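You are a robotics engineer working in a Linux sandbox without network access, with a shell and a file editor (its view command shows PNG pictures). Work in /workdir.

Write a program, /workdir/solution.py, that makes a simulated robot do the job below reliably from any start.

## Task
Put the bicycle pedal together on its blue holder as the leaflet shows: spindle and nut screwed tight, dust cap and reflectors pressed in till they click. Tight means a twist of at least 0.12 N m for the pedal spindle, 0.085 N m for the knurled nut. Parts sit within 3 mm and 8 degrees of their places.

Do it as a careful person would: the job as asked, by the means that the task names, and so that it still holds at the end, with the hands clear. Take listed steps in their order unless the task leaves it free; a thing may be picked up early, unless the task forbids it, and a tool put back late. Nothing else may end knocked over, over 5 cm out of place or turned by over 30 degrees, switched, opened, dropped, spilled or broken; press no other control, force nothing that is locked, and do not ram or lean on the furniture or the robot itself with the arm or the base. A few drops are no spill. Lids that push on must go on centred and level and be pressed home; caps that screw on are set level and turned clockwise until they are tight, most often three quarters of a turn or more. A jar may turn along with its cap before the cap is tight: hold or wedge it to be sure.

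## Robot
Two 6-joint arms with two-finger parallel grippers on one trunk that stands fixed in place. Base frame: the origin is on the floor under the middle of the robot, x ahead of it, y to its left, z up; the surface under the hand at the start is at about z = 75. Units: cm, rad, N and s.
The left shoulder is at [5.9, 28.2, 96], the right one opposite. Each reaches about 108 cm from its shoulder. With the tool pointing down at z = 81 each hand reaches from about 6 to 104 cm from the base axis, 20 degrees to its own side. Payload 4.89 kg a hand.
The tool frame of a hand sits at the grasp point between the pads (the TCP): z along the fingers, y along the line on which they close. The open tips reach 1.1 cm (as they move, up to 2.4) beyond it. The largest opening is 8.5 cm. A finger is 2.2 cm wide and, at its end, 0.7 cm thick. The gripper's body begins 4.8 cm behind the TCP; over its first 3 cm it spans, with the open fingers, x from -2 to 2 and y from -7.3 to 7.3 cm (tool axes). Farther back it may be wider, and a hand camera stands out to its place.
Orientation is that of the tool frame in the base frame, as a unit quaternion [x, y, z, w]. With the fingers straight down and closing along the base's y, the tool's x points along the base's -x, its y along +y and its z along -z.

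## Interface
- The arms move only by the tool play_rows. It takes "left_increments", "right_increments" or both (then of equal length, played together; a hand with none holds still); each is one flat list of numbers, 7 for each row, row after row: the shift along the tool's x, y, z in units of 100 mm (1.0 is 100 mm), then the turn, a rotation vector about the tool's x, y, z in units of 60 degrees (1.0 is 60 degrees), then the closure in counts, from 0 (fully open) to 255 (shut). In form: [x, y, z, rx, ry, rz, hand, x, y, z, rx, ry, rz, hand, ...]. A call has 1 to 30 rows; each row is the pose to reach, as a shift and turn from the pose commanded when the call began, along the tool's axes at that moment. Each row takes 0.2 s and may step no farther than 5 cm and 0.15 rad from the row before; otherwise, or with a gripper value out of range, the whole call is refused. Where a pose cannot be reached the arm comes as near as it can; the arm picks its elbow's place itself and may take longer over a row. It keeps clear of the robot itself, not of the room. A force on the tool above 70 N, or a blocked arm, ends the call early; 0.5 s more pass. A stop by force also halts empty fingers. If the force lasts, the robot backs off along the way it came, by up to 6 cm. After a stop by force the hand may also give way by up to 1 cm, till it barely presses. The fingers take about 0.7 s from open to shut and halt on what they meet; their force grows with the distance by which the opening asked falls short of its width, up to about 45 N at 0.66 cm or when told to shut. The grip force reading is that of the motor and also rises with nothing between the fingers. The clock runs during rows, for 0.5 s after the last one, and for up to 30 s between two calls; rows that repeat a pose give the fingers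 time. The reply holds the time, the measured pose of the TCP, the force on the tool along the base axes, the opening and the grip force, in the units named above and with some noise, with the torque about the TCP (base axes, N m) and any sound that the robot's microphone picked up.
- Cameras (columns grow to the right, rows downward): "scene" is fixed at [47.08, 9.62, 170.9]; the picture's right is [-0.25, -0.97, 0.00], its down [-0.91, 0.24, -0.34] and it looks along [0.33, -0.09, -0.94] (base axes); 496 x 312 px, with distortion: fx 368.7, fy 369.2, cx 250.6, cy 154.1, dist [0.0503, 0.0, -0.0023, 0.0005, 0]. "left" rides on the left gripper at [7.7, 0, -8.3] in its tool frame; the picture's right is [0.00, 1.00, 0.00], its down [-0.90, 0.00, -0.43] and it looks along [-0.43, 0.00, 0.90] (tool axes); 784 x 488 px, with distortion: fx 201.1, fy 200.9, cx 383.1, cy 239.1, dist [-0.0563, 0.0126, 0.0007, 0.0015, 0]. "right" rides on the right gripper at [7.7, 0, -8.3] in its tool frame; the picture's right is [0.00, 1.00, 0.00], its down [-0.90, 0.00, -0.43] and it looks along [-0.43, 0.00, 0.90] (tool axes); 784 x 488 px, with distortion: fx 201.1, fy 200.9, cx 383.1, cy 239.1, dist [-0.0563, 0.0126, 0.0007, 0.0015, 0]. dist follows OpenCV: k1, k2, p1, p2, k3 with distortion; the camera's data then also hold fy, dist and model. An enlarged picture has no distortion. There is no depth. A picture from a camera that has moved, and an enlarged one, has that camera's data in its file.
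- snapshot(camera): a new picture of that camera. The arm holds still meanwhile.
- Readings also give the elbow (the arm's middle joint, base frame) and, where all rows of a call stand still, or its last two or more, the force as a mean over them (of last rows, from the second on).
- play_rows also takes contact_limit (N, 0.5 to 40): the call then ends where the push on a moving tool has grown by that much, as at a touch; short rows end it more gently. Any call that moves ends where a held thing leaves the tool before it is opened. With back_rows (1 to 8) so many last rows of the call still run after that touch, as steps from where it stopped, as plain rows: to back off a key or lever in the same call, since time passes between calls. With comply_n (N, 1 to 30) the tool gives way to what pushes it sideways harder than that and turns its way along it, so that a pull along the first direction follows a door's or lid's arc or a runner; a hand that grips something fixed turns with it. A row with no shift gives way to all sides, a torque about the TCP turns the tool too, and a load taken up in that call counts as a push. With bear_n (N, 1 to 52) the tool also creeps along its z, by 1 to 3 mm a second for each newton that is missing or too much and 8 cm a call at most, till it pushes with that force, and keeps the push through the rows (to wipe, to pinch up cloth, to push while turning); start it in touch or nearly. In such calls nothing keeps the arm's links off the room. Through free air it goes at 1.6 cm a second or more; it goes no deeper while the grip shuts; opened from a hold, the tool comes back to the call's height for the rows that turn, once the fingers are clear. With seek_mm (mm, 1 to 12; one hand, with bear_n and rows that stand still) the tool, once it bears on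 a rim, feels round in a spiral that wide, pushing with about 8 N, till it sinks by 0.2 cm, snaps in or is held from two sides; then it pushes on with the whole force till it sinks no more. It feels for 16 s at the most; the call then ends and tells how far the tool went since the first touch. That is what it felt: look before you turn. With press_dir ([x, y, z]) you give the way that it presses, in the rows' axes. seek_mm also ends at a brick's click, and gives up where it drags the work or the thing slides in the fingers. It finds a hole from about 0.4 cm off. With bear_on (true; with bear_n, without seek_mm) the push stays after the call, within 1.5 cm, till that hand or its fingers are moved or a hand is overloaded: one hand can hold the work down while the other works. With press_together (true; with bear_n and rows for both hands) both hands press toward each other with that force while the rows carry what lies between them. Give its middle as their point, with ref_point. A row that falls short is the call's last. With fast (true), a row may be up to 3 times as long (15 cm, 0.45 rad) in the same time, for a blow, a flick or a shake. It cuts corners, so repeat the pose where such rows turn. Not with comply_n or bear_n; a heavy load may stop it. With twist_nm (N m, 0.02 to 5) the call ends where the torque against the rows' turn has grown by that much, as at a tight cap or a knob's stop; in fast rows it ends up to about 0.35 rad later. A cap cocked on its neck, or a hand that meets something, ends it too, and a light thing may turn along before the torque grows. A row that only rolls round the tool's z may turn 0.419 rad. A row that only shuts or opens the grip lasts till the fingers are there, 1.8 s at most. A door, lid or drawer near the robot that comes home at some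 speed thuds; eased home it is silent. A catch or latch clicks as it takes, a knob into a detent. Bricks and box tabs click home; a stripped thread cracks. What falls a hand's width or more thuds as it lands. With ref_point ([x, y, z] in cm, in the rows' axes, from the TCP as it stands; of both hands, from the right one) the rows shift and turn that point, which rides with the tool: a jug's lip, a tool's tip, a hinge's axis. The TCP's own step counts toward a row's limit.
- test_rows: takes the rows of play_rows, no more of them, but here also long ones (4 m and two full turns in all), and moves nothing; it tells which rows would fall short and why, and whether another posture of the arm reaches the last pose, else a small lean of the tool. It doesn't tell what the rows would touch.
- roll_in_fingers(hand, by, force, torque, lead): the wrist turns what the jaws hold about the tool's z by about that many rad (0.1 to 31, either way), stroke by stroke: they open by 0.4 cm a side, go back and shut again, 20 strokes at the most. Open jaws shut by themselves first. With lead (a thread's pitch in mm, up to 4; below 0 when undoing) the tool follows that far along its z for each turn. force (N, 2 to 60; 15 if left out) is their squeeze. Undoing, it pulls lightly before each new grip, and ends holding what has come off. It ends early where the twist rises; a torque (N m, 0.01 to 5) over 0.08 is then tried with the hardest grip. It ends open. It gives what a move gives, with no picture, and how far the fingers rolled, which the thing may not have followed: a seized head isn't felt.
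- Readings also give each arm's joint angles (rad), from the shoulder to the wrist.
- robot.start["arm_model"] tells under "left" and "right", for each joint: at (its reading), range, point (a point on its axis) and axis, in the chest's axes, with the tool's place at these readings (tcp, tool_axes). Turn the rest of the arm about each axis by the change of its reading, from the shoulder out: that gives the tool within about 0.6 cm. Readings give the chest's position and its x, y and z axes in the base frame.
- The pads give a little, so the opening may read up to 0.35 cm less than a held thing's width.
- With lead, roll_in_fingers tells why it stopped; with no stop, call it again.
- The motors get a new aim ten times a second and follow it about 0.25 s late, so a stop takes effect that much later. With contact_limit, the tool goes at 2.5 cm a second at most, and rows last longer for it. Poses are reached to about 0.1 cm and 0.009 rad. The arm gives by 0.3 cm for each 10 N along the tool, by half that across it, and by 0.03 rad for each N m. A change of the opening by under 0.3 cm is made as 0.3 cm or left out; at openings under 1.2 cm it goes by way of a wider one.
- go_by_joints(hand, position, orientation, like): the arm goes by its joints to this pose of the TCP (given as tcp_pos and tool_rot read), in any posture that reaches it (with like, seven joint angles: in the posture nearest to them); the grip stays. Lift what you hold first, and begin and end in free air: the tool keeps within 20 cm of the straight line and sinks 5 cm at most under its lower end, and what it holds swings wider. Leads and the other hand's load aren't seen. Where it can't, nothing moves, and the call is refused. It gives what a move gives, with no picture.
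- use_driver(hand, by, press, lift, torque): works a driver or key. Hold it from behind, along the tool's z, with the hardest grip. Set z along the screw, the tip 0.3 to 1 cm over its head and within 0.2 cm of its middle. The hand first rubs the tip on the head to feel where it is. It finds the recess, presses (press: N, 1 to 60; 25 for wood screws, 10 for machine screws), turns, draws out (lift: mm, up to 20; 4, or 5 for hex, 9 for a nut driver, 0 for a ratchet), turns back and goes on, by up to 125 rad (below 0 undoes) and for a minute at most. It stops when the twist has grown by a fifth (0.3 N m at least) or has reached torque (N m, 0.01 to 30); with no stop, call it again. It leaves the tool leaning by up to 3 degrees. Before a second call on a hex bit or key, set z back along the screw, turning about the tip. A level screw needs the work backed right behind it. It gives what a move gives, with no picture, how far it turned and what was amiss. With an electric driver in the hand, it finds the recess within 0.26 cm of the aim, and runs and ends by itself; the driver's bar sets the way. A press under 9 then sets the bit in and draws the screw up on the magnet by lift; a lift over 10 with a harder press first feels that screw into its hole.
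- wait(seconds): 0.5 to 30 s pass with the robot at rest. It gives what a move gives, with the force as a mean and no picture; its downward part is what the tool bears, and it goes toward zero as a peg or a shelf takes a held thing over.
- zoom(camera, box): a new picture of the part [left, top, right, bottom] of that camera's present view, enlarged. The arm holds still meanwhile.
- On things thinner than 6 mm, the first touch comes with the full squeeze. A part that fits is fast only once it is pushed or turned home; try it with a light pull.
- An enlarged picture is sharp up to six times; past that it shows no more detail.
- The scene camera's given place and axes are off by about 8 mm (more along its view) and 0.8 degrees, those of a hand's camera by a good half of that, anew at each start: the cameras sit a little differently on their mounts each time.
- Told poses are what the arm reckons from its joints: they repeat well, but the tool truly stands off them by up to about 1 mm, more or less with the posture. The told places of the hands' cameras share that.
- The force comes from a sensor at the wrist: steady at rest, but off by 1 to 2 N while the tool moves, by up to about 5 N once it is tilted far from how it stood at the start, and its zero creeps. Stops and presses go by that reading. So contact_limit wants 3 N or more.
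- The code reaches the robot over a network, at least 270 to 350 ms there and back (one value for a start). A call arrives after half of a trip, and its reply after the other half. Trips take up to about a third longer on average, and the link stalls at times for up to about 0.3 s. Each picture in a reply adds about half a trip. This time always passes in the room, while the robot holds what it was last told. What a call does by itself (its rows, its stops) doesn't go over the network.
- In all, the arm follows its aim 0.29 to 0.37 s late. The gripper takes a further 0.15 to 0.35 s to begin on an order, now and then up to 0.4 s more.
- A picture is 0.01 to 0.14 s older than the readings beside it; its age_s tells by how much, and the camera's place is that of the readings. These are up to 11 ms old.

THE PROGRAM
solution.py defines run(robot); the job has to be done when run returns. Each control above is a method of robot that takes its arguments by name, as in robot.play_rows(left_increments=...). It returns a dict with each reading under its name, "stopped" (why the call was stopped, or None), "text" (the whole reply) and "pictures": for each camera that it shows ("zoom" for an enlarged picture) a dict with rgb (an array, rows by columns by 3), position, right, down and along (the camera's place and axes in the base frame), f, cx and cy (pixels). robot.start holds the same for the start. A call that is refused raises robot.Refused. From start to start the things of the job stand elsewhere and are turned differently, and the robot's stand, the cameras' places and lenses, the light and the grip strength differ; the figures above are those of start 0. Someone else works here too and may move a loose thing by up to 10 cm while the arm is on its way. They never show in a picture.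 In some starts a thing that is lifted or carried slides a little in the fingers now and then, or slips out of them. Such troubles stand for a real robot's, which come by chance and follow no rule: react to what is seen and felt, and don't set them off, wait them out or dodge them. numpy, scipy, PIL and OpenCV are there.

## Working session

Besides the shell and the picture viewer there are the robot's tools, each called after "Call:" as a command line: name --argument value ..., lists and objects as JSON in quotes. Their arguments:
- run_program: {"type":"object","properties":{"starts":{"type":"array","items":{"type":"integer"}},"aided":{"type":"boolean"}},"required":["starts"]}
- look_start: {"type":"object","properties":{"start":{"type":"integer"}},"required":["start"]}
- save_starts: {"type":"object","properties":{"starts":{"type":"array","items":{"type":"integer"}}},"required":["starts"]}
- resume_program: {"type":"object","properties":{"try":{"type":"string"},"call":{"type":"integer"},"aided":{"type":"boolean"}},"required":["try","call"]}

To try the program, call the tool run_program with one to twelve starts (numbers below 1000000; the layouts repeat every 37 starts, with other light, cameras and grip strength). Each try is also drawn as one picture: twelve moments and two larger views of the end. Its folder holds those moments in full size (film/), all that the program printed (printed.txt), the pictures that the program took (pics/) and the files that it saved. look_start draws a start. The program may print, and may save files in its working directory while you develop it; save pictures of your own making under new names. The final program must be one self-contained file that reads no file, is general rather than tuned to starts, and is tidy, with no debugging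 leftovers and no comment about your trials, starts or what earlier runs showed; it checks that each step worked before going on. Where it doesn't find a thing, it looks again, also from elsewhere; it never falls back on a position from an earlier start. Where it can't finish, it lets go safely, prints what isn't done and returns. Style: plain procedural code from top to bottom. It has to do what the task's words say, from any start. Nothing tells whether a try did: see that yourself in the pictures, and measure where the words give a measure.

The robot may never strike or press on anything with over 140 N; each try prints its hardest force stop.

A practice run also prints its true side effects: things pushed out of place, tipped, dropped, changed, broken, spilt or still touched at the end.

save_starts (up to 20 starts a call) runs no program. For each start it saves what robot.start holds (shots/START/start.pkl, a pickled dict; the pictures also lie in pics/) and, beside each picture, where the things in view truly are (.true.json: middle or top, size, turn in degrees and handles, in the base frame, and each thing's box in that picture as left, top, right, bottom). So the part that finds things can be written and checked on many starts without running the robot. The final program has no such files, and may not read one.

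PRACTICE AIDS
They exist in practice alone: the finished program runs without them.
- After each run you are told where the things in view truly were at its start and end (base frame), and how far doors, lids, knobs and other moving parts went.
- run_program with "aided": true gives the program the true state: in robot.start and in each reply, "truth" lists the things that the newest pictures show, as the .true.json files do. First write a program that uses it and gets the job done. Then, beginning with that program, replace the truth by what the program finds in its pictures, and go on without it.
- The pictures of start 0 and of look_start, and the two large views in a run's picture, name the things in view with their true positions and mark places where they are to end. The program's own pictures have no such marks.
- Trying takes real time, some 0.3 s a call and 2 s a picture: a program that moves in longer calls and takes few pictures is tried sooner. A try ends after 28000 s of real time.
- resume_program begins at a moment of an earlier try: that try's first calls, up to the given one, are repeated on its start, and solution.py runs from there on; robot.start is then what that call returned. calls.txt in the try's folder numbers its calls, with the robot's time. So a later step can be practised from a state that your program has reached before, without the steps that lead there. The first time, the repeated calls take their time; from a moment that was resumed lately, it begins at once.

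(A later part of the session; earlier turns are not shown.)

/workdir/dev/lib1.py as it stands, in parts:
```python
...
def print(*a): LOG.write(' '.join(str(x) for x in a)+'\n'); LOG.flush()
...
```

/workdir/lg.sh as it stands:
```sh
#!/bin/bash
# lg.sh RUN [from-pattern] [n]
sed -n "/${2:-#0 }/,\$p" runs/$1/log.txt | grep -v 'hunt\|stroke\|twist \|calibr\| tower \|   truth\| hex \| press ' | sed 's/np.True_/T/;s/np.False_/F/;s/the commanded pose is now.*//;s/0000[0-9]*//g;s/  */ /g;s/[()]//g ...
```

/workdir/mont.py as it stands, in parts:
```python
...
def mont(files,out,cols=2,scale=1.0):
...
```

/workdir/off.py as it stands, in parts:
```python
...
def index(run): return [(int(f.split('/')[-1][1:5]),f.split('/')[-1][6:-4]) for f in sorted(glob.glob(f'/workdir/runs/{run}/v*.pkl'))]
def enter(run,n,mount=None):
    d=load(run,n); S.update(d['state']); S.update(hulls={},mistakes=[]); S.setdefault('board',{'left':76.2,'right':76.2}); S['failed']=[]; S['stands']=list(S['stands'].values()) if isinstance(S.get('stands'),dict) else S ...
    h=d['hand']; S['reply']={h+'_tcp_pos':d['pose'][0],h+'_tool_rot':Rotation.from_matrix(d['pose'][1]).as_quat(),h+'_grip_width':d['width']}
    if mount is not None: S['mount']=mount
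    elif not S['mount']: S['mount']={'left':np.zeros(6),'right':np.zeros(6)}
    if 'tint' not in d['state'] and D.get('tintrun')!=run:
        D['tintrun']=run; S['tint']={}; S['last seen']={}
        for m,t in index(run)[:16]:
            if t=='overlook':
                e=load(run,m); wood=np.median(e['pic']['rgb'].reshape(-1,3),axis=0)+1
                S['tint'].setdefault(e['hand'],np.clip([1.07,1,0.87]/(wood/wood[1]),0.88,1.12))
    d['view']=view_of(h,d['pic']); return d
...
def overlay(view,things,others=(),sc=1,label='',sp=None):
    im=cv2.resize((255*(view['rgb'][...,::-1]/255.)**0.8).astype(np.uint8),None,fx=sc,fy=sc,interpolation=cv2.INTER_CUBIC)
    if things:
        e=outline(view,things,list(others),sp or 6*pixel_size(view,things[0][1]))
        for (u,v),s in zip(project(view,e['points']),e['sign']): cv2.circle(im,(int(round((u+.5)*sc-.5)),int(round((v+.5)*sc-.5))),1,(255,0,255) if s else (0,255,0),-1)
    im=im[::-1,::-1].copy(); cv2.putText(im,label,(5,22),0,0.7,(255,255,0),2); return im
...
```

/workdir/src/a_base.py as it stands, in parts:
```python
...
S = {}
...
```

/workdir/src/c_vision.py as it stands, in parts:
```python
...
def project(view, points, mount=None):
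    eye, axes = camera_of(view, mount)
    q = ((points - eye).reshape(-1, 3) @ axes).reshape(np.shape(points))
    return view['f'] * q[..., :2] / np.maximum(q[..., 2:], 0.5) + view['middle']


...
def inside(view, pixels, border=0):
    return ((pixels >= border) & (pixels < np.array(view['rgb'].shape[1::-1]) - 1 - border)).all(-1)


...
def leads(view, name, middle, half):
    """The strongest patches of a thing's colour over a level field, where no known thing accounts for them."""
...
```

Call:
run_program --starts '[76,77,78,79]' --aided true

```text
start 76: the program ran to its end; ended at 2173 s after 864 calls; force stops 0; side effects: none; picture: runs/035_start76/film.png
truly, at the start (base frame, cm): seal ring middle [78.0, 26.0, 77.4], turned -90.0 degrees; large bearing middle [87.0, 33.0, 77.4], turned -90.0 degrees; spacer sleeve middle [96.1, 0.6, 78.7], turned 126.0 degrees; pedal body middle [99.9, -12.2, 79.2], turned 108.0 degrees; small bearing middle [78.0, -9.0, 77.4], turned -90.0 degrees; pedal spindle middle [87.0, 19.0, 82.0], turned -90.0 degrees; knurled nut middle [78.0, -17.0, 77.2], turned -90.0 degrees; dust cap middle [72.1, 4.4, 77.2], turned -85.0 degrees; pedal reflector middle [87.5, -26.0, 79.1], turned -90.0 degrees; pedal reflector middle [92.5, -26.0, 79.1], turned -90.0 degrees
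truly, at the end (base frame, cm): seal ring middle [84.2, 4.0, 81.2], turned 85.0 degrees; large bearing middle [84.1, 4.1, 81.8], turned -96.0 degrees; pedal body middle [84.1, 4.1, 84.6], turned 90.0 degrees; pedal spindle middle [84.1, 4.0, 83.9], turned -54.0 degrees; dust cap middle [84.1, 4.0, 88.6], turned -73.0 degrees; pedal reflector middle [84.0, -0.3, 84.8], turned -90.0 degrees; pedal reflector middle [85.4, -7.1, 76.5], turned -7.0 degrees
Stopped: the reflector 2 would not go onto its place. Not done: second reflector, last check of the body.

start 77: the program ran to its end; ended at 1379 s after 683 calls; force stops 0; side effects: none; picture: runs/035_start77/film.png
truly, at the start (base frame, cm): seal ring middle [78.0, 26.0, 77.4], turned -90.0 degrees; large bearing middle [87.0, 33.0, 77.4], turned -90.0 degrees; spacer sleeve middle [94.1, 1.2, 78.7], turned 174.0 degrees; pedal body middle [99.2, 8.5, 79.2], turned 67.0 degrees; small bearing middle [78.0, -9.0, 77.4], turned -90.0 degrees; pedal spindle middle [87.0, 19.0, 82.0], turned -90.0 degrees; knurled nut middle [78.0, -17.0, 77.2], turned -90.0 degrees; dust cap middle [73.5, -29.4, 77.2], turned -33.0 degrees; pedal reflector middle [87.5, -26.0, 79.1], turned -90.0 degrees; pedal reflector middle [92.5, -26.0, 79.1], turned -90.0 degrees
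truly, at the end (base frame, cm): pedal body middle [84.2, 3.9, 84.5], turned 89.0 degrees; pedal spindle middle [84.2, 3.9, 83.9], turned -62.0 degrees; dust cap middle [84.2, 3.9, 88.6], turned -118.0 degrees; pedal reflector middle [84.2, 8.4, 84.8], turned -91.0 degrees; pedal reflector middle [84.1, -0.5, 84.8], turned -90.0 degrees
The pedal is assembled.

start 78: the program ran to its end; ended at 1216 s after 617 calls; force stops 0; side effects: none; picture: runs/035_start78/film.png
truly, at the start (base frame, cm): seal ring middle [78.0, 26.0, 77.4], turned -90.0 degrees; large bearing middle [87.0, 33.0, 77.4], turned -90.0 degrees; spacer sleeve middle [92.8, 18.9, 78.7], turned 153.0 degrees; pedal body middle [96.1, -0.7, 79.2], turned -30.0 degrees; small bearing middle [78.0, -9.0, 77.4], turned -90.0 degrees; pedal spindle middle [87.0, 19.0, 82.0], turned -90.0 degrees; knurled nut middle [78.0, -17.0, 77.2], turned -90.0 degrees; dust cap middle [73.5, 1.0, 77.2], turned -106.0 degrees; pedal reflector middle [87.5, -26.0, 79.1], turned -90.0 degrees; pedal reflector middle [92.5, -26.0, 79.1], turned -90.0 degrees
truly, at the end (base frame, cm): pedal body middle [84.0, 4.0, 84.5], turned -91.0 degrees; pedal spindle middle [84.0, 4.0, 83.9], turned -66.0 degrees; dust cap middle [84.0, 4.0, 88.6], turned -139.0 degrees; pedal reflector middle [83.9, -0.4, 84.8], turned -91.0 degrees; pedal reflector middle [86.1, 1.7, 80.7], turned -91.0 degrees
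Stopped: the reflector 2 is nowhere to be seen where a hand could take it. Not done: second reflector, last check of the body.

start 79: the program ran to its end; ended at 1538 s after 687 calls; force stops 0; side effects: none; picture: runs/035_start79/film.png
truly, at the start (base frame, cm): seal ring middle [78.0, 31.0, 77.4], turned -90.0 degrees; large bearing middle [87.0, 38.0, 77.4], turned -90.0 degrees; spacer sleeve middle [94.5, 8.6, 78.7], turned 35.0 degrees; pedal body middle [92.9, -3.0, 79.2], turned -20.0 degrees; small bearing middle [78.0, -4.0, 77.4], turned -90.0 degrees; pedal spindle middle [87.0, 24.0, 82.0], turned -90.0 degrees; knurled nut middle [78.0, -12.0, 77.2], turned -90.0 degrees; dust cap middle [69.2, -16.7, 77.2], turned 97.0 degrees; pedal reflector middle [87.5, -21.0, 79.1], turned -90.0 degrees; pedal reflector middle [92.5, -21.0, 79.1], turned -90.0 degrees; pedal holder middle [84.0, 9.0, 78.0], turned -90.0 degrees; pedal project board middle [84.0, 9.0, 76.7], turned -90.0 degrees
truly, at the end (base frame, cm): spacer sleeve middle [90.8, 8.7, 78.7], turned 38.0 degrees; pedal body middle [84.0, 9.0, 84.6], turned -91.0 degrees; pedal spindle middle [84.0, 9.0, 83.9], turned -55.0 degrees; dust cap middle [84.0, 8.9, 88.6], turned -16.0 degrees; pedal reflector middle [84.0, 4.5, 84.8], turned -91.0 degrees; pedal reflector middle [91.1, 7.4, 77.5], turned -112.0 degrees
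Stopped: the reflector 2 is nowhere to be seen where a hand could take it. Not done: second reflector, last check of the body.
```

```bash
cd /workdir; cat > lf.sh <<'EOF'
#!/bin/bash
./lg.sh $1 "$2" 400 | grep -v ' sight \| set \| held \|thud\|LOST\|fitted body 0.[3-6]\|fitted [a-z 12]* -*0.0\|twisted\|snap\|body yaw' | cut -c1-145 | head -${3:-40}
EOF
chmod +x lf.sh; ./lf.sh 035_start79 '===== seal' 60
```

```text
#126 t=259 ===== seal ring
#126 t=259 plan seal 'left', T, 0.2, 0.0, 25, [0. , 0. , 1.9], 3.4 [78.01 30.9 77.29]
#137 t=280 DROP seal [-1.78 5.77 16.68]
#151 t=299 examine seal 0.58 [-0.8 4.5 2.07] tilt 2 err [-0.08, -0.07, 0.15], 0
#151 t=299 plan seal 'left', T, 0.36, -40.0, 25, [0.55, 0. , 2.18], 3.4 [83.12 13.43 78.21]
#166 t=356 text ['the left tool went since the first touch: [-0.15, -0.01, -0.07]']
#170 t=370 fitted seal 0.5 [-0.32 -0.05 5.98] 89.5 seal:[83.9, 8.9, 81.9] z81.1 y-50 t27
#171 t=370 ===== large bearing
#171 t=370 plan large bearing 'left', T, 0.4, 0.0, 20, [0. , 0. , 1.9], 3.4 [86.96 37.9 77.09]
#190 t=406 fitted large bearing 0.67 [-0.31 0.14 6. ] 89.5 large bearing:[83.9, 9.0, 82.3] z81.7 y-97 t10
#198 t=426 pressed large bearing 'left', 0.0, 25 -0.02 False
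#202 t=429 ===== sleeve
#202 t=429 plan sleeve 'left', T, 4.0, -20.0, 15, [0. , 0. , 1.2], 2.6 [94.51 8.55 76.2 ]
#213 t=445 DROP sleeve [ 7.49 -0.29 19.14]
#219 t=450 fitted sleeve 0.33 [0.07 0.08 8.1 ] 89.5 sleeve:[90.7, 8.7, 78.7] z76.2 y38 t0
#220 t=450 ===== body
#220 t=450 plan body 'left', T, 5.1, -18.969, 25, [0. , 0. , 1.4], 4. [92.81 -3. 76.2 ]
#238 t=479 ===== small bearing
#238 t=479 plan small bearing 'left', T, 0.45, 0.0, 0, [0., 0., 2.], 3. [77.99 -4.01 77. ]
#257 t=510 fitted small bearing 0.82 [ 0.1 0. 11.3] 89.5 small bearing:[84.0, 8.9, 87.9] z87.5 y-115 t1
#265 t=528 pressed small bearing 'left', 0.0, 0 -0.07 False
#269 t=531 ===== nut
#269 t=531 plan nut 'left', T, 0.6, -30.0, 3, [0., 0., 2.], 2.9 [ 78. -12.08 76.8 ]
#280 t=548 DROP nut [-2.76 -9.48 16.53]
#282 t=550 fitted nut 0.34 [-0.08 -0.08 11.46] 89.5 nut:[81.7, 1.1, 76.6] z76.2 y-88 t0
#287 t=554 fitted nut 0.28 [-0.12 -0.04 11.56] 89.5 nut:[81.7, 1.1, 76.6] z76.2 y-88 t0
#295 t=568 examine nut 0.62 [-2.24 -7.87 -0.07] tilt 4 err [ 0.03, -0.05, 0.05], 0
#295 t=568 plan nut 'left', T, 0.6, 70.0, 6, [0., 0., 2.], 2.9 [81.73 1.05 76.29]
#307 t=604 examine nut 0.62 [ -4.04 -17.35 -0.06] tilt 4 err [ 0.02, -0.03, 0.06], 0
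#307 t=604 plan nut 'left', T, 0.6, 20.0, 3, [0., 0., 2.], 2.9 [79.92 -8.43 76.29]
#325 t=641 fitted nut 0.46 [ 0.05 0.05 12.58] 89.5 nut:[84.0, 9.0, 89.2] z88.8 y-138 t0
#393 t=786 pressed nut 'left', 0.0, 0 0.03 False
#395 t=787 ===== dust cap
#395 t=787 plan cap 'left', T, 1.25, 0.0, 0, [0. , 0. , 1.8], 3.8 [ 69.17 -16.64 76.2 ]
#405 t=804 DROP cap [-4.49 -7.79 17.18]
#407 t=805 fitted cap 0.2 [ 0.06 0.07 11.79] 89.5 cap:[82.3, -1.3, 77.2] z76.2 y-43 t180
#412 t=810 fitted cap 0.13 [ 0.04 -0.01 11.87] 89.5 cap:[82.3, -1.3, 77.2] z76.2 y-43 t180
#420 t=825 examine cap 0.75 [ -1.73 -10.25 1.89] tilt 177 err [ 0.01, -0.02, -0.01], 180
#420 t=825 plan cap 'left', False, 1.0, 40.0, 45, [0.55, 0. , 1.83], 3.8 [82.31 -1.32 78.26]
#427 t=866 PUT DOWN cap [73.11, 19.39, 79.21], -90.0, -45.19019034042478
#442 t=899 examine cap 0.77 [-10.92 11.14 1.31] tilt 90 err [-0.03, -0.06, 0.09], 90
#442 t=899 plan cap 'left', T, 1.0, 90.556, -45, [-0.3 , 0. , 1.58], 3.8000139518613567 [73.08 20.06 77.57]
#450 t=935 PUT DOWN cap [73.11, 22.39, 79.21], -90.0, 45.10151304571224
#466 t=969 examine cap 0.69 [-10.97 12.06 -0.02] tilt 1 err [-0.08, -0.13, 0.05], 0
#466 t=969 plan cap 'left', T, 1.25, 0.0, 0, [0. , 0. , 1.8], 3.8 [73.02 20.97 76.29]
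#482 t=1015 fitted cap 0.73 [ 0.19 0.04 11.4 ] 89.5 cap:[84.1, 9.0, 88.7] z87.7 y-15 t0
#488 t=1026 pressed cap 'left', 0.0, 0 -0.09 True
#491 t=1028 ===== body in line
#495 t=1031 ===== first reflector
#495 t=1031 plan reflector 1 'right', T, 4.3, -5.339, 10, [0. , 0. , 1.8], 1.200016477707483 [ 87.22 -20.81 76.6 ]
#506 t=1054 DROP reflector 1 [ 1.07 -13.49 20.56]
#520 t=1073 examine reflector 1 0.50 [ 1.47 -12.89 4.95] tilt 179 err [ 0.05, -0.07, -0.04], 1
#520 t=1073 plan reflector 1 'right', T, 4.3, -0.37, 10, [0. , 0. , 1.8], 1.2 [85.55 -3.97 76.2 ]
#536 t=1126 fitted reflector 1 0.56 [ 0.2 -4.41 5.77] 89.9 reflector:[83.9, 4.6, 84.9] z82.4 y-91 t0
#543 t=1145 pressed reflector 1 'left', -0.1297144426871455, 0 -0.06 True
#546 t=1147 ===== second reflector
#546 t=1147 plan reflector 2 'right', T, 4.3, -5.974, 20, [0. , 0. , 1.8], 1.2 [ 92.17 -20.84 76.6 ]
#558 t=1170 DROP reflector 2 [ 1.46 -1.55 20.56]
#575 t=1200 examine reflector 2 0.53 [ 4.77 -0.67 1.92] tilt 104 leans err [-0.07, -0.09, 0.03], 77
#575 t=1200 plan reflector 2 None [93.25 6.35 76.83]
```

```bash
cd /workdir && for s in 76 77 78; do echo START $s; ./lf.sh 035_start$s '===== seal' 80 | grep -v '=====\|pressed' ; done | cut -c1-135
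```

```text
START 76
#132 t=273 plan seal 'left', T, 0.2, 0.0, 25, [0. , 0. , 1.9], 3.4 [78.1 25.97 77.2 ]
#143 t=290 DROP seal [-5.43 17.97 16.68]
#160 t=312 examine seal 0.77 [-3.98 15.79 0.06] tilt 1 err [0.07, 0.03, 0.05], 0
#160 t=312 plan seal 'left', T, 0.36, 0.0, 25, [0.55, 0. , 2.18], 3.4 [80.07 19.83 76.19]
#177 t=351 fitted seal 0.66 [-0.15 -0.01 5.09] 89.8 seal:[84.0, 4.0, 81.2] z81.0 y101 t0
#178 t=351 plan large bearing 'left', T, 0.4, 0.0, 20, [0. , 0. , 1.9], 3.4 [87.07 32.97 77. ]
#197 t=385 fitted large bearing 0.85 [0. 0.01 5.65] 89.8 large bearing:[84.0, 4.0, 82.2] z81.8 y-98 t1
#209 t=408 plan sleeve 'left', T, 4.0, -40.0, 25, [0. , 0. , 1.2], 2.6 [96.09 0.65 76.27]
#220 t=425 DROP sleeve [ 8.54 -2.22 19.09]
#234 t=444 examine sleeve 0.65 [ 5.99 -1.94 0.03] tilt 0 err [-0.02, -0. , 0.01], 0
#234 t=444 plan sleeve 'right', T, 4.0, 80.0, 30, [0. , 0. , 1.2], 2.6 [90.08 2.1 76.17]
#252 t=498 fitted sleeve 0.52 [ 0.04 -0.02 6.02] 89.8 sleeve:[84.0, 4.0, 84.7] z82.2 y62 t1
#253 t=498 plan body 'right', T, 5.1, 80.0, 55, [0.7 , 0. , 1.98], 3.4 [ 99.84 -12.17 76.27]
#271 t=528 plan small bearing 'left', T, 0.45, 0.0, 0, [0., 0., 2.], 3. [77.99 -8.98 77.07]
#291 t=565 fitted small bearing 0.85 [ 0.05 0.01 11.35] 90.2 small bearing:[84.0, 4.0, 88.0] z87.6 y-115 t1
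#303 t=587 plan nut 'right', T, 0.6, 0.0, 6, [0., 0., 2.], 2.9 [ 77.91 -16.95 76.87]
#315 t=610 DROP nut [ -4.46 -14.88 16.71]
#321 t=616 fitted nut 0.3 [-0.12 0.12 11.57] 90.0 nut:[80.3, -9.3, 76.6] z76.2 y-88 t0
#325 t=620 fitted nut 0.28 [-0.1 0.1 11.56] 90.0 nut:[80.3, -9.3, 76.6] z76.2 y-88 t0
#333 t=635 examine nut 0.66 [ -3.78 -13.3 0.88] tilt 177 err [-0. , 0.05, 0.11], 0
#333 t=635 plan nut 'right', T, 0.6, -10.0, 6, [0., 0., 2.], 2.9 [80.3 -9.25 76.27]
#345 t=668 examine nut 0.64 [ 2.25 -10.37 0.01] tilt 3 err [-0.02, -0.01, 0.11], 0
#345 t=668 plan nut 'right', T, 0.6, 70.0, 6, [0., 0., 2.], 2.9 [86.28 -6.31 76.27]
#363 t=710 fitted nut 0.49 [-0.03 -0.01 12.66] 90.0 nut:[84.1, 4.0, 89.2] z88.8 y-162 t0
#434 t=862 plan cap 'left', T, 1.25, 0.0, 0, [0. , 0. , 1.8], 3.8 [72.07 4.44 76.27]
#444 t=877 DROP cap [-6.92 0.29 17.13]
#446 t=879 fitted cap 0.21 [ 0.06 0.04 11.82] 89.8 cap:[72.8, 4.0, 77.2] z76.2 y-79 t0
#451 t=884 fitted cap 0.13 [-0.03 0.11 11.96] 89.7 cap:[72.8, 4.0, 77.2] z76.2 y-79 t0
#459 t=898 examine cap 0.75 [-11.25 0.01 -0.08] tilt 3 err [ 0.03, 0.01, -0.1 ], 0
#459 t=898 plan cap 'left', T, 1.25, 0.0, 0, [0. , 0. , 1.8], 3.8 [72.83 4.01 76.2 ]
#475 t=946 fitted cap 0.72 [ 0.13 0. 11.35] 89.7 cap:[84.1, 4.0, 88.7] z87.7 y-79 t0
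#500 t=984 plan reflector 1 'right', T, 4.3, -3.772, 3, [0. , 0. , 1.8], 1.2 [ 87.31 -25.85 76.67]
#511 t=1009 DROP reflector 1 [ 1.1 -13.34 20.65]
#525 t=1028 examine reflector 1 0.61 [ 0.99 -10.49 0.47] tilt 93 err [-0.01, 0.05, 0.13], 90
#525 t=1028 plan reflector 1 'right', T, 4.2, -122.104, -45, [-0.9 , 0. , 2.18], 2.800015353920624 [87.71 -2.24 76.56]
#547 t=1105 fitted reflector 1 0.51 [ 0.11 -4.54 6.18] 90.0 reflector:[84.0, -0.4, 84.8] z82.3 y-90 t179
#559 t=1128 plan reflector 2 'right', T, 4.3, -6.038, 15, [0. , 0. , 1.8], 1.2000121115667206 [ 92.27 -25.87 76.67]
#570 t=1149 DROP reflector 2 [ 4.46 -15.01 20.62]
#587 t=1177 examine reflector 2 0.61 [ 3.76 -11.36 0.22] tilt 89 err [-0.02, 0.06, 0.03], 90
#587 t=1177 plan reflector 2 'left', T, 4.2, -6.125, 45, [0.9 , 0. , 2.18], 2.8000147598702014 [87.86 -7.3 76.56]
#600 t=1234 examine reflector 2 0.57 [ -1.15 -10.84 0.32] tilt 91 err [0.02, 0.05, 0.05], 90
#600 t=1234 plan reflector 2 'left', T, 4.2, -6.259, 45, [0.9 , 0. , 2.18], 2.8 [87.9 -7.32 76.49]
#620 t=1302 examine reflector 2 0.63 [ 3.83 -11.42 0.12] tilt 88 err [ 0.05, 0.01, -0.04], 90
#620 t=1302 plan reflector 2 'left', T, 4.2, -6.431, 45, [0.9 , 0. , 2.18], 2.8 [87.93 -7.36 76.49]
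#640 t=1371 examine reflector 2 0.60 [ 3.81 -11.39 0.15] tilt 88 err [ 0.04, 0.05, -0. ], 90
#640 t=1371 plan reflector 2 'left', T, 4.2, -6.547, 45, [0.9 , 0. , 2.18], 2.8000188492208995 [87.91 -7.34 76.49]
#660 t=1441 examine reflector 2 0.58 [ 3.82 -11.41 0.16] tilt 88 err [0.04, 0.03, 0.03], 90
#660 t=1441 plan reflector 2 'left', T, 4.2, -6.561, 45, [0.9 , 0. , 2.18], 2.8000113980066033 [87.92 -7.35 76.49]
#680 t=1511 examine reflector 2 0.63 [ 3.83 -11.41 0.14] tilt 88 err [ 0.05, 0.02, -0.01], 90
#680 t=1511 plan reflector 2 'left', T, 4.2, -6.354, 45, [0.9 , 0. , 2.18], 2.8 [87.93 -7.36 76.49]
#700 t=1580 examine reflector 2 0.64 [ -1.12 -10.85 0.3 ] tilt 92 err [ 0.05, 0.02, -0.02], 90
#700 t=1580 plan reflector 2 'left', T, 4.2, -6.51, 45, [0.9 , 0. , 2.18], 2.8000177769805914 [87.92 -7.36 76.49]
#720 t=1651 examine reflector 2 0.58 [ 3.81 -11.36 0.2 ] tilt 88 err [0.03, 0.06, 0.03], 90
#720 t=1651 plan reflector 2 'left', T, 4.2, -6.21, 45, [0.9 , 0. , 2.18], 2.800014342988371 [87.91 -7.31 76.49]
#740 t=1720 examine reflector 2 0.58 [ -1.11 -10.86 0.26] tilt 91 err [ 0.06, 0.02, -0.04], 90
#740 t=1720 plan reflector 2 'left', T, 4.2, -6.338, 45, [0.9 , 0. , 2.18], 2.8 [87.94 -7.36 76.49]
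#760 t=1790 examine reflector 2 0.63 [ 3.82 -11.39 0.12] tilt 88 err [ 0.05, 0.04, -0.01], 90
#760 t=1790 plan reflector 2 'left', T, 4.2, -6.57, 45, [0.9 , 0. , 2.18], 2.800010302292682 [87.92 -7.34 76.49]
#780 t=1860 examine reflector 2 0.59 [ 3.81 -11.39 0.18] tilt 88 err [0.03, 0.04, 0.03], 90
#780 t=1860 plan reflector 2 'left', T, 4.2, -6.464, 45, [0.9 , 0. , 2.18], 2.800012508700834 [87.91 -7.34 76.49]
#800 t=1928 examine reflector 2 0.54 [ -1.14 -10.85 0.31] tilt 91 err [0.03, 0.03, 0.06], 90
#800 t=1928 plan reflector 2 'left', T, 4.2, -6.302, 45, [0.9 , 0. , 2.18], 2.8000175426833174 [87.91 -7.34 76.49]
#820 t=1995 examine reflector 2 0.63 [ 3.83 -11.42 0.12] tilt 88 err [ 0.05, 0.02, -0.01], 90
#820 t=1995 plan reflector 2 'left', T, 4.2, -6.575, 45, [0.9 , 0. , 2.18], 2.800014028141112 [87.93 -7.36 76.49]
#837 t=2057 examine reflector 2 0.61 [ -1.19 -10.84 0.35] tilt 91 err [-0.01, 0.06, 0.07], 90
START 77
#139 t=271 plan seal 'left', T, 0.2, 0.0, 25, [0. , 0. , 1.9], 3.4 [78.19 26. 77.27]
#150 t=288 DROP seal [-3.98 12.72 16.53]
#167 t=309 examine seal 0.89 [-2.7 10.86 0.43] tilt 179 err [ 0.08, -0.03, 0.11], 0
#167 t=309 plan seal 'left', T, 0.36, 0.0, 25, [0.55, 0. , 2.18], 3.4 [81.48 14.87 76.26]
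#185 t=355 fitted seal 0.67 [-0.12 -0.01 5.11] 89.4 seal:[84.1, 4.0, 81.2] z81.0 y-88 t0
#186 t=355 plan large bearing 'left', T, 0.4, 0.0, 20, [0. , 0. , 1.9], 3.4 [87.14 32.94 77.07]
#205 t=392 fitted large bearing 0.88 [0.03 0.02 5.28] 89.3 large bearing:[84.1, 4.0, 81.9] z81.4 y-115 t1
#217 t=414 plan sleeve 'right', T, 4.0, 20.0, 25, [0. , 0. , 1.2], 2.6 [94.03 1.37 76.21]
#229 t=437 DROP sleeve [ 7.46 -2.2 19.07]
#231 t=438 fitted sleeve 0.11 [-0.13 0.1 6. ] 89.4 sleeve:[91.5, 5.6, 76.9] z75.9 y166 t90
#235 t=442 fitted sleeve 0.16 [-0.05 0.01 6.78] 89.9 sleeve:[91.5, 5.6, 76.9] z75.9 y166 t90
#243 t=455 examine sleeve 0.80 [7.95 4.05 0.7 ] tilt 89 err [-0.05, 0.18, 0.04], 90
#243 t=455 plan sleeve None [92.04 8.19 76.89]
#251 t=482 examine sleeve 0.76 [ 6.76 -0.79 0.74] tilt 90 err [-0.06, 0.16, 0.03], 90
#251 t=482 plan sleeve None [92.03 8.17 76.89]
#282 t=560 examine sleeve 0.67 [ 6.9 -0.92 0.69] tilt 91 err [ 0.11, 0.02, -0.03], 90
#282 t=560 plan sleeve 'left', False, 3.6, 90.0, -45, [-0.9 , 0. , 2.18], 2.6070264833650243 [92.22 8.02 76.95]
#293 t=594 PUT DOWN sleeve [73.11, 17.95, 81.22], -90.0, 44.626807434890054
#311 t=630 examine sleeve 0.55 [-10.94 11.93 5.08] tilt 179 err [ 0.06, -0.01, 0.11], 0
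#311 t=630 plan sleeve 'left', T, 4.0, 0.0, 0, [0. , 0. , 1.2], 2.6 [73.16 16.09 76.24]
#328 t=666 fitted sleeve 0.47 [-0.08 -0.02 6.16] 89.9 sleeve:[84.1, 4.0, 84.7] z82.2 y-49 t1
#329 t=666 plan body 'right', T, 5.1, 40.0, 45, [0. , 0. , 1.4], 4. [99.1 8.66 76.21]
#349 t=705 plan small bearing 'left', T, 0.45, 0.0, 0, [0., 0., 2.], 3. [77.98 -8.89 77.01]
#369 t=742 fitted small bearing 0.93 [-0.07 -0.02 12.37] 90.1 small bearing:[84.1, 4.0, 88.9] z88.5 y-133 t0
#382 t=764 plan nut 'right', T, 0.6, 0.0, 6, [0., 0., 2.], 2.9 [ 77.93 -16.94 76.81]
#394 t=787 DROP nut [-2.1 -6.77 16.65]
#401 t=792 fitted nut 0.31 [-0.11 0.12 11.55] 89.9 nut:[82.3, -4.2, 76.6] z76.2 y-89 t0
#409 t=806 examine nut 0.68 [-1.76 -8.11 0.01] tilt 4 err [-0. , 0.17, 0.05], 0
#409 t=806 plan nut 'right', T, 0.6, 80.0, 6, [0., 0., 2.], 2.9 [82.3 -4.03 76.21]
#427 t=846 fitted nut 0.48 [-0.06 -0.02 12.68] 89.9 nut:[84.1, 4.0, 89.2] z88.8 y-173 t0
#498 t=999 plan cap 'right', T, 1.25, 0.0, 6, [0. , 0. , 1.8], 3.8 [ 73.5 -29.29 76.21]
#509 t=1019 DROP cap [ -3.65 -11.14 17.11]
#516 t=1024 fitted cap 0.13 [ 0.04 0.01 11.91] 90.0 cap:[81.1, -5.5, 77.2] z76.2 y-91 t0
#524 t=1038 examine cap 0.76 [-3.01 -9.43 -0.03] tilt 2 err [-0.01, 0.13, -0.04], 0
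#524 t=1038 plan cap 'right', T, 1.25, 50.0, 6, [0. , 0. , 1.8], 3.8 [81.09 -5.37 76.21]
#541 t=1089 fitted cap 0.69 [ 0.07 -0. 11.46] 90.0 cap:[84.2, 3.9, 88.7] z87.7 y-130 t0
#566 t=1132 plan reflector 1 'right', T, 4.3, -4.972, 3, [0. , 0. , 1.8], 1.2 [ 92.27 -25.69 76.61]
#577 t=1153 DROP reflector 1 [ 2.77 -13.17 20.54]
#591 t=1172 examine reflector 1 0.51 [ 2.25 -10.46 4.94] tilt 179 err [ 0.1 , 0.12, -0.04], 0
#591 t=1172 plan reflector 1 'right', T, 4.3, 89.594, 6, [0. , 0. , 1.8], 2.8000117631520505 [86.4 -6.38 76.21]
#597 t=1214 plan reflector 1 'right', T, 4.3, 83.263, 20, [0. , 0. , 1.8], 2.800018629925887 [86.34 -6.38 76.21]
#615 t=1243 fitted reflector 1 0.27 [-0.03 -4.34 6.17] 89.9 reflector:[84.1, -0.5, 84.9] z82.4 y-91 t0
#623 t=1256 plan reflector 2 'right', T, 4.3, -4.782, 15, [0. , 0. , 1.8], 1.2 [ 87.31 -25.69 76.61]
#634 t=1273 DROP reflector 2 [ 2.44 -25.11 20.58]
#651 t=1296 examine reflector 2 0.52 [ 2.9 -21.99 -0.02] tilt 1 err [ 0.11, 0.16, -0.03], 0
#651 t=1296 plan reflector 2 'right', T, 4.3, 3.018, 15, [0. , 0. , 1.8], 1.2 [ 87.01 -17.94 76.21]
#667 t=1349 fitted reflector 2 0.62 [0.13 4.34 6.06] 88.2 reflector:[84.2, 8.4, 84.9] z82.4 y-90 t0
START 78
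#123 t=257 plan seal 'left', T, 0.2, 0.0, 25, [0. , 0. , 1.9], 3.4 [77.9 26.02 77.36]
#134 t=276 DROP seal [-3.34 10.87 16.6 ]
#148 t=295 examine seal 0.80 [-2.18 10.62 0.38] tilt 179 err [-0.14, 0.04, 0.15], 0
#148 t=295 plan seal 'left', T, 0.2, 0.0, 25, [0.55, 0. , 2.18], 3.4 [81.66 14.64 76.35]
#166 t=347 fitted seal 0.29 [-0.02 0.05 5.4 ] 89.6 seal:[84.0, 4.1, 81.9] z81.0 y-136 t32
#167 t=347 plan large bearing 'left', T, 0.6, 0.0, 20, [0. , 0. , 1.9], 3.4 [87.33 32.98 76.36]
#170 t=353 plan large bearing 'left', T, 0.4, 0.0, 20, [0. , 0. , 1.9], 3.4 [86.97 33.02 77.13]
#190 t=389 fitted large bearing 0.72 [-0.27 0.14 5.95] 89.7 large bearing:[83.9, 4.0, 82.3] z81.7 y-96 t9
#202 t=413 plan sleeve 'left', T, 4.0, 0.0, 6, [0. , 0. , 1.2], 2.6 [92.88 18.95 76.22]
#213 t=430 DROP sleeve [ 7.49 12.72 19.25]
#230 t=453 examine sleeve 0.69 [ 7.76 12.74 0.62] tilt 91 err [-0.16, 0.02, 0.03], 90
#230 t=453 plan sleeve 'left', T, 3.6, 45.826, 40, [0.55, 0. , 1.83], 2.600019017933169 [95.07 20.3 77.04]
#245 t=490 examine sleeve 0.75 [ 7.75 12.74 0.67] tilt 91 err [-0.18, 0.02, 0.08], 90
#245 t=490 plan sleeve 'left', T, 3.6, -134.211, -40, [-0.55, 0. , 1.83], 2.6 [95.05 20.3 77.04]
#266 t=538 fitted sleeve 0.67 [ 0.07 -0.05 5.96] 89.5 sleeve:[84.0, 4.0, 84.7] z82.2 y-50 t179
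#267 t=538 plan body 'left', T, 5.1, -40.0, 30, [0. , 0. , 1.4], 4. [96.17 -0.67 76.22]
#284 t=566 plan small bearing 'left', T, 0.45, 0.0, 0, [0., 0., 2.], 3. [77.98 -8.95 77.02]
#303 t=599 fitted small bearing 0.93 [ 0.04 -0.03 12.29] 89.6 small bearing:[84.0, 4.0, 88.9] z88.5 y-114 t0
#315 t=621 plan nut 'right', T, 0.6, 0.0, 6, [0., 0., 2.], 2.9 [ 77.96 -17.01 76.82]
#327 t=643 DROP nut [ -3.96 -13.7 16.65]
#333 t=649 fitted nut 0.26 [-0.11 0.05 11.55] 89.1 nut:[80.5, -8.4, 76.6] z76.2 y-91 t0
#337 t=653 fitted nut 0.31 [-0.1 0.06 11.57] 89.0 nut:[80.5, -8.4, 76.6] z76.2 y-91 t0
#345 t=668 examine nut 0.62 [ -3.48 -12.28 -0.01] tilt 3 err [0. , 0.09, 0.04], 0
#345 t=668 plan nut 'right', T, 0.6, 10.0, 6, [0., 0., 2.], 2.9 [80.5 -8.31 76.22]
#363 t=708 fitted nut 0.55 [-0.01 -0.04 12.63] 89.0 nut:[84.0, 4.0, 89.2] z88.8 y-108 t0
#435 t=858 plan cap 'left', T, 1.25, 0.0, 0, [0. , 0. , 1.8], 3.8 [73.51 1.06 76.22]
#445 t=874 DROP cap [-6.01 -1.69 17.18]
#447 t=876 fitted cap 0.25 [ 0.01 0.02 12. ] 89.5 cap:[74.4, 0.2, 77.2] z76.2 y-135 t0
#452 t=880 fitted cap 0.17 [ 0.09 -0. 11.84] 89.2 cap:[74.4, 0.2, 77.2] z76.2 y-135 t0
#460 t=896 examine cap 0.67 [-9.55 -3.73 -0.12] tilt 2 err [-0.15, 0.09, 0.02], 0
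#460 t=896 plan cap 'left', T, 1.25, 0.0, 0, [0. , 0. , 1.8], 3.8 [74.25 0.29 76.36]
#477 t=947 fitted cap 0.78 [ 0.15 -0.01 11.37] 89.2 cap:[84.0, 4.0, 88.7] z87.7 y-135 t0
#500 t=984 plan reflector 1 'right', T, 4.3, -5.517, 3, [0. , 0. , 1.8], 1.2 [ 87.15 -25.67 76.62]
#511 t=1006 DROP reflector 1 [ 2.13 -20.17 20.66]
#528 t=1030 examine reflector 1 0.45 [ 1.81 -18.96 5.06] tilt 178 err [-0.02, 0.04, 0.1 ], 0
#528 t=1030 plan reflector 1 'right', T, 4.3, -1.33, 3, [0. , 0. , 1.8], 1.2 [ 85.88 -14.96 76.22]
#544 t=1086 fitted reflector 1 0.47 [-0.27 -4.44 6.97] 89.8 reflector:[83.9, -0.4, 84.9] z82.4 y-91 t0
#550 t=1095 plan reflector 2 'right', T, 4.3, -6.278, 15, [0. , 0. , 1.8], 1.2 [ 92.08 -25.69 76.62]
#561 t=1113 DROP reflector 2 [ 1.77 -3.2 20.56]
#615 t=1212 STOPPED the reflector 2 is nowhere to be seen where a hand could take it
```

```bash
cd /workdir && grep -n '^#\(29[6-9]\|30[0-3]\) ' runs/035_start79/moves.txt | cut -c1-230; echo; grep '^#\(59[0-5]\|60[4-9]\|61[0-3]\) ' runs/035_start76/moves.txt | cut -c1-250
```

```text
354:#296 t=585.3 l n=21  p=[81.73  0.9  92.69] az=70.4 tilt=6.1 F=[0.0, 0.4, 0.8] M=[-0.07, 0.02, -0.03] w=2.87 g=0.1 
355:#297 t=587.2 l n=5  p=[81.68  0.88 81.69] az=69.8 tilt=5.8 F=[0.4, 0.6, 0.4] M=[-0.07, 0.07, -0.02] w=2.87 g=0.2 
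356:#298 t=587 sight nut l 0.02 err (([-9.73,  1.51,  0.12]), 0, (-0.0)) OFF
357:#299 t=589.6 l n=4  p=[81.64  0.78 92.73] az=69.8 tilt=5.8 F=[0.4, 0.4, -0.4] M=[-0.04, 0.07, -0.03] w=2.87 g=0.0 
358:#300 t=592.7 l n=11  p=[ 78.38   1.01 100.04] az=0.2 tilt=19.8 F=[0.8, 0.9, -0.9] M=[-0.1, 0.09, -0.07] w=0.0 g=30.8 
359:#302 t=594.9 l n=3  p=[ 76.36  -8.43 101.07] az=-0.2 tilt=20.1 F=[0.9, 0.6, -0.5] M=[-0.05, 0.15, -0.04] w=0.0 g=30.8 

#590 t=1218.4 l n=5  p=[82.91 -6.8  81.53] az=-6.0 tilt=45.0 F=[2.6, -1.7, 2.4] M=[0.22, 0.47, 0.12] w=2.84 g=0.1 
#591 t=1218 sight reflector 2 l 0.27 err (([-0.04,  0.14, -0.01]), 90, (7.0)) 
#592 t=1220.8 l n=4  p=[82.83 -6.75 93.25] az=-6.0 tilt=45.0 F=[2.4, -2.6, 1.4] M=[0.29, 0.35, 0.2] w=2.84 g=0.0 
#593 t=1222.6 l n=4  p=[ 84.43  -7.33 100.01] az=-0.2 tilt=20.0 F=[1.5, -0.2, 0.2] M=[0.04, 0.18, -0.03] w=0.0 g=28.0 
#595 t=1224.3 l n=1  p=[ 80.87  -7.05 100.98] az=-0.2 tilt=20.2 F=[0.7, -0.7, 1.2] M=[0.1, 0.13, 0.02] w=0.0 g=28.3 
#604 t=1271.4 l n=4  p=[82.93 -6.73 93.26] az=-6.0 tilt=45.1 F=[2.3, -2.0, 0.9] M=[0.24, 0.29, 0.14] w=2.81 g=0.1 
#605 t=1273.1 l n=4  p=[ 84.48  -7.29 100.02] az=-0.2 tilt=20.1 F=[0.8, -0.7, 0.4] M=[0.1, 0.1, 0.01] w=0.0 g=28.1 
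#607 t=1275.0 l n=2  p=[77.15 -5.01 99.99] az=-0.1 tilt=19.8 F=[1.6, -0.3, 0.9] M=[0.07, 0.25, -0.01] w=0.0 g=28.1 
#609 t=1279.6 l n=16  p=[ 44.84  47.92 100.13] az=-0.0 tilt=10.3 F=[0.8, -0.6, 0.6] M=[0.09, 0.11, 0.01] w=0.0 g=27.9 
#610 t=1282.5 r n=10  p=[ 77.05 -24.86 100.01] az=0.1 tilt=19.8 F=[0.6, -0.2, 1.3] M=[0.02, 0.1, 0.0] w=0.0 g=26.7 
#612 t=1286.1 r n=10  p=[ 44.97 -48.03  99.92] az=0.0 tilt=10.6 F=[0.5, 0.3, 1.1] M=[-0.04, 0.09, -0.03] w=0.0 g=26.8 
#613 t=1290.3 l n=12  p=[77.29 13.23 99.84] az=0.2 tilt=19.7 F=[1.1, -0.8, 0.2] M=[0.13, 0.11, 0.03] w=0.0 g=27.8 
```

```bash
cd /workdir && cat > t16.py <<'EOF'
from off import *
ims=[]
run='035_start78'
for n,t in index(run):
    if n>561 and t=='overlook':
        d=enter(run,n); v=d['view']
        if not inside(v,project(v,np.array([86.1,1.7,81])),20): continue
        L=leads(v,'reflector 2',S['holder'],(18,18))
        im=overlay(v,[])[::-1,::-1].copy()
        for s,p in L:
            u=project(v,p); cv2.circle(im,tuple(int(x) for x in u),12,(0,0,255),1); print(n,round(s,2),p-S['holder'][0])
        u=project(v,np.array([86.1,1.7,81])).astype(int)
        im=cv2.copyMakeBorder(im,150,150,150,150,0)[u[1]:u[1]+300,u[0]:u[0]+300]
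        cv2.putText(im,str(n),(5,20),0,0.7,(255,255,0),2); ims.append(im)
mont(ims,'dev/m.png',4,1.0)
EOF
python3 t16.py
```

```text
569 0.13 [ 3.21 -2.8   3.  ]
576 0.34 [ 4.23 -1.57  3.  ]
581 0.25 [ 1.7  -3.03  3.  ]
584 0.19 [ 6.19 -3.85  3.  ]
584 0.11 [ 1.47 -2.02  3.  ]
588 0.12 [ 1.22 -1.77  3.  ]
594 0.24 [ 3.22 -2.05  3.  ]
606 0.4 [ 2.91 -5.55  3.  ]
```

View /workdir/dev/m.png

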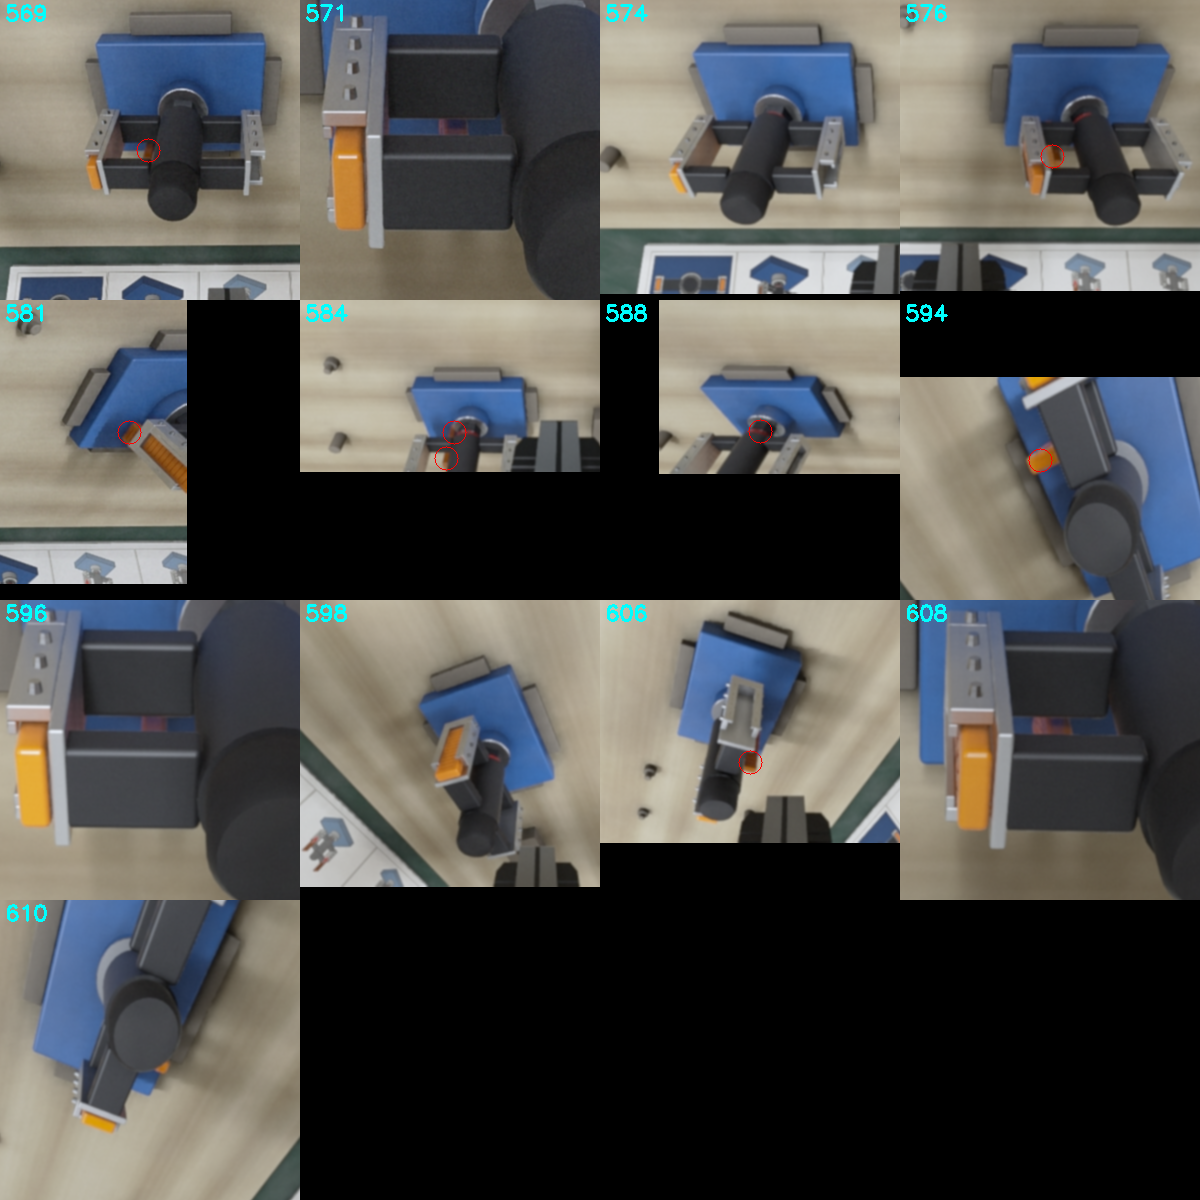

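```bash
cd /workdir && for r in 024_start15 024_start8 024_start17 024_start7; do echo == $r; n=$(grep -n 'thud\|left the tool' runs/$r/moves.txt | grep -v '   text' | head -1 | cut -d: -f1); [ -n "$n" ] && sed -n "$((n-3)),$((n+1))p" runs/$r/moves.txt | grep -v '   text' | sed 's/ F=.*\] w=/ w=/' | cut -c1-170; grep -h 'fitted \(sleeve\|reflector .\|seal\) -*0.[01]' runs/$r/log.txt | head -1 | cut -c1-140; done; cat runs/028_start44/printed.txt | tail -3
```

```text
== 024_start15
#181 t=369.6 l n=5 {'contact_limit': 6} p=[88.73 30.77 81.47] az=-0.0 tilt=0.2 w=2.59 g=0.0 
#182 t=370 sight sleeve l 0.75 err (([ 0.03, -0.02,  0.04]), 0, (-0.0)) 
#183 t=371.8 l n=1  p=[88.73 30.75 81.41] az=-0.0 tilt=0.2 w=1.4 g=44.8 
#184 t=373.4 l n=5  p=[88.8  30.73 91.32] az=-0.0 tilt=0.2 w=0.0 g=34.7 ['stopped in row 4 (left hand): the held thing left the tool; the commanded pose is now the measur
#188 t=378 fitted sleeve 0.06 [-0.08  0.04  5.7 ] 89.3 sleeve:[88.9, 30.7, 78.7] z76.2 y160 t0
== 024_start8
#425 t=825 sight reflector 2 r 0.74 err (([ 0.19,  0.06, -0.01]), 0, (0.1)) 
#426 t=827.6 r n=1  p=[ 91.97 -25.94  82.65] az=-0.8 tilt=15.2 w=0.59 g=33.9 
#427 t=829.6 r n=5  p=[ 91.9  -25.94  96.9 ] az=-0.8 tilt=15.2 w=0.59 g=33.5 
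#428 t=832.3 r n=9  p=[84.26  5.89 96.84] az=-0.3 tilt=15.2 w=0.0 g=28.6 ['heard: thud', 'stopped in row 9 (right hand): the held thing left the tool; the commanded pose 
#430 t=834 fitted reflector 2 0.03 [0.02 4.37 6.24] 89.9 reflector:[83.9, -0.5, 84.8] z82.2 y-90 t1
== 024_start17
#244 t=482 pressed small bearing ('left', (0.0), 0) -0.17 False
#245 t=483.4 l n=1  p=[83.93  4.   90.36] az=-0.2 tilt=0.9 w=0.8 g=4.5 
#246 t=484.6 l n=1  p=[83.88  4.01 90.38] az=-0.3 tilt=0.3 w=0.76 g=2.6 
#247 t=485.9 l n=1  p=[83.88  4.02 91.89] az=-0.3 tilt=0.3 w=1.03 g=0.1 ['stopped in row 1 (left hand): the held thing left the tool; the commanded pose is now the measur
#382 t=760 fitted reflector 1 0.0 [-0.03 -4.45  7.  ] 89.6 reflector:[84.2, -3.0, 77.6] z76.1 y-90 t59
== 024_start7
#236 t=440 fitted seal 0.06 [0.06 0.01 5.1 ] 90.1 seal:[82.8, 8.7, 80.9] z79.8 y-86 t72
Stopped: no hand can bring the sleeve from where it is to its place. Not done: sleeve, body, small bearing, nut, dust cap, body in line, first reflector, second reflector, last check of the body.
```

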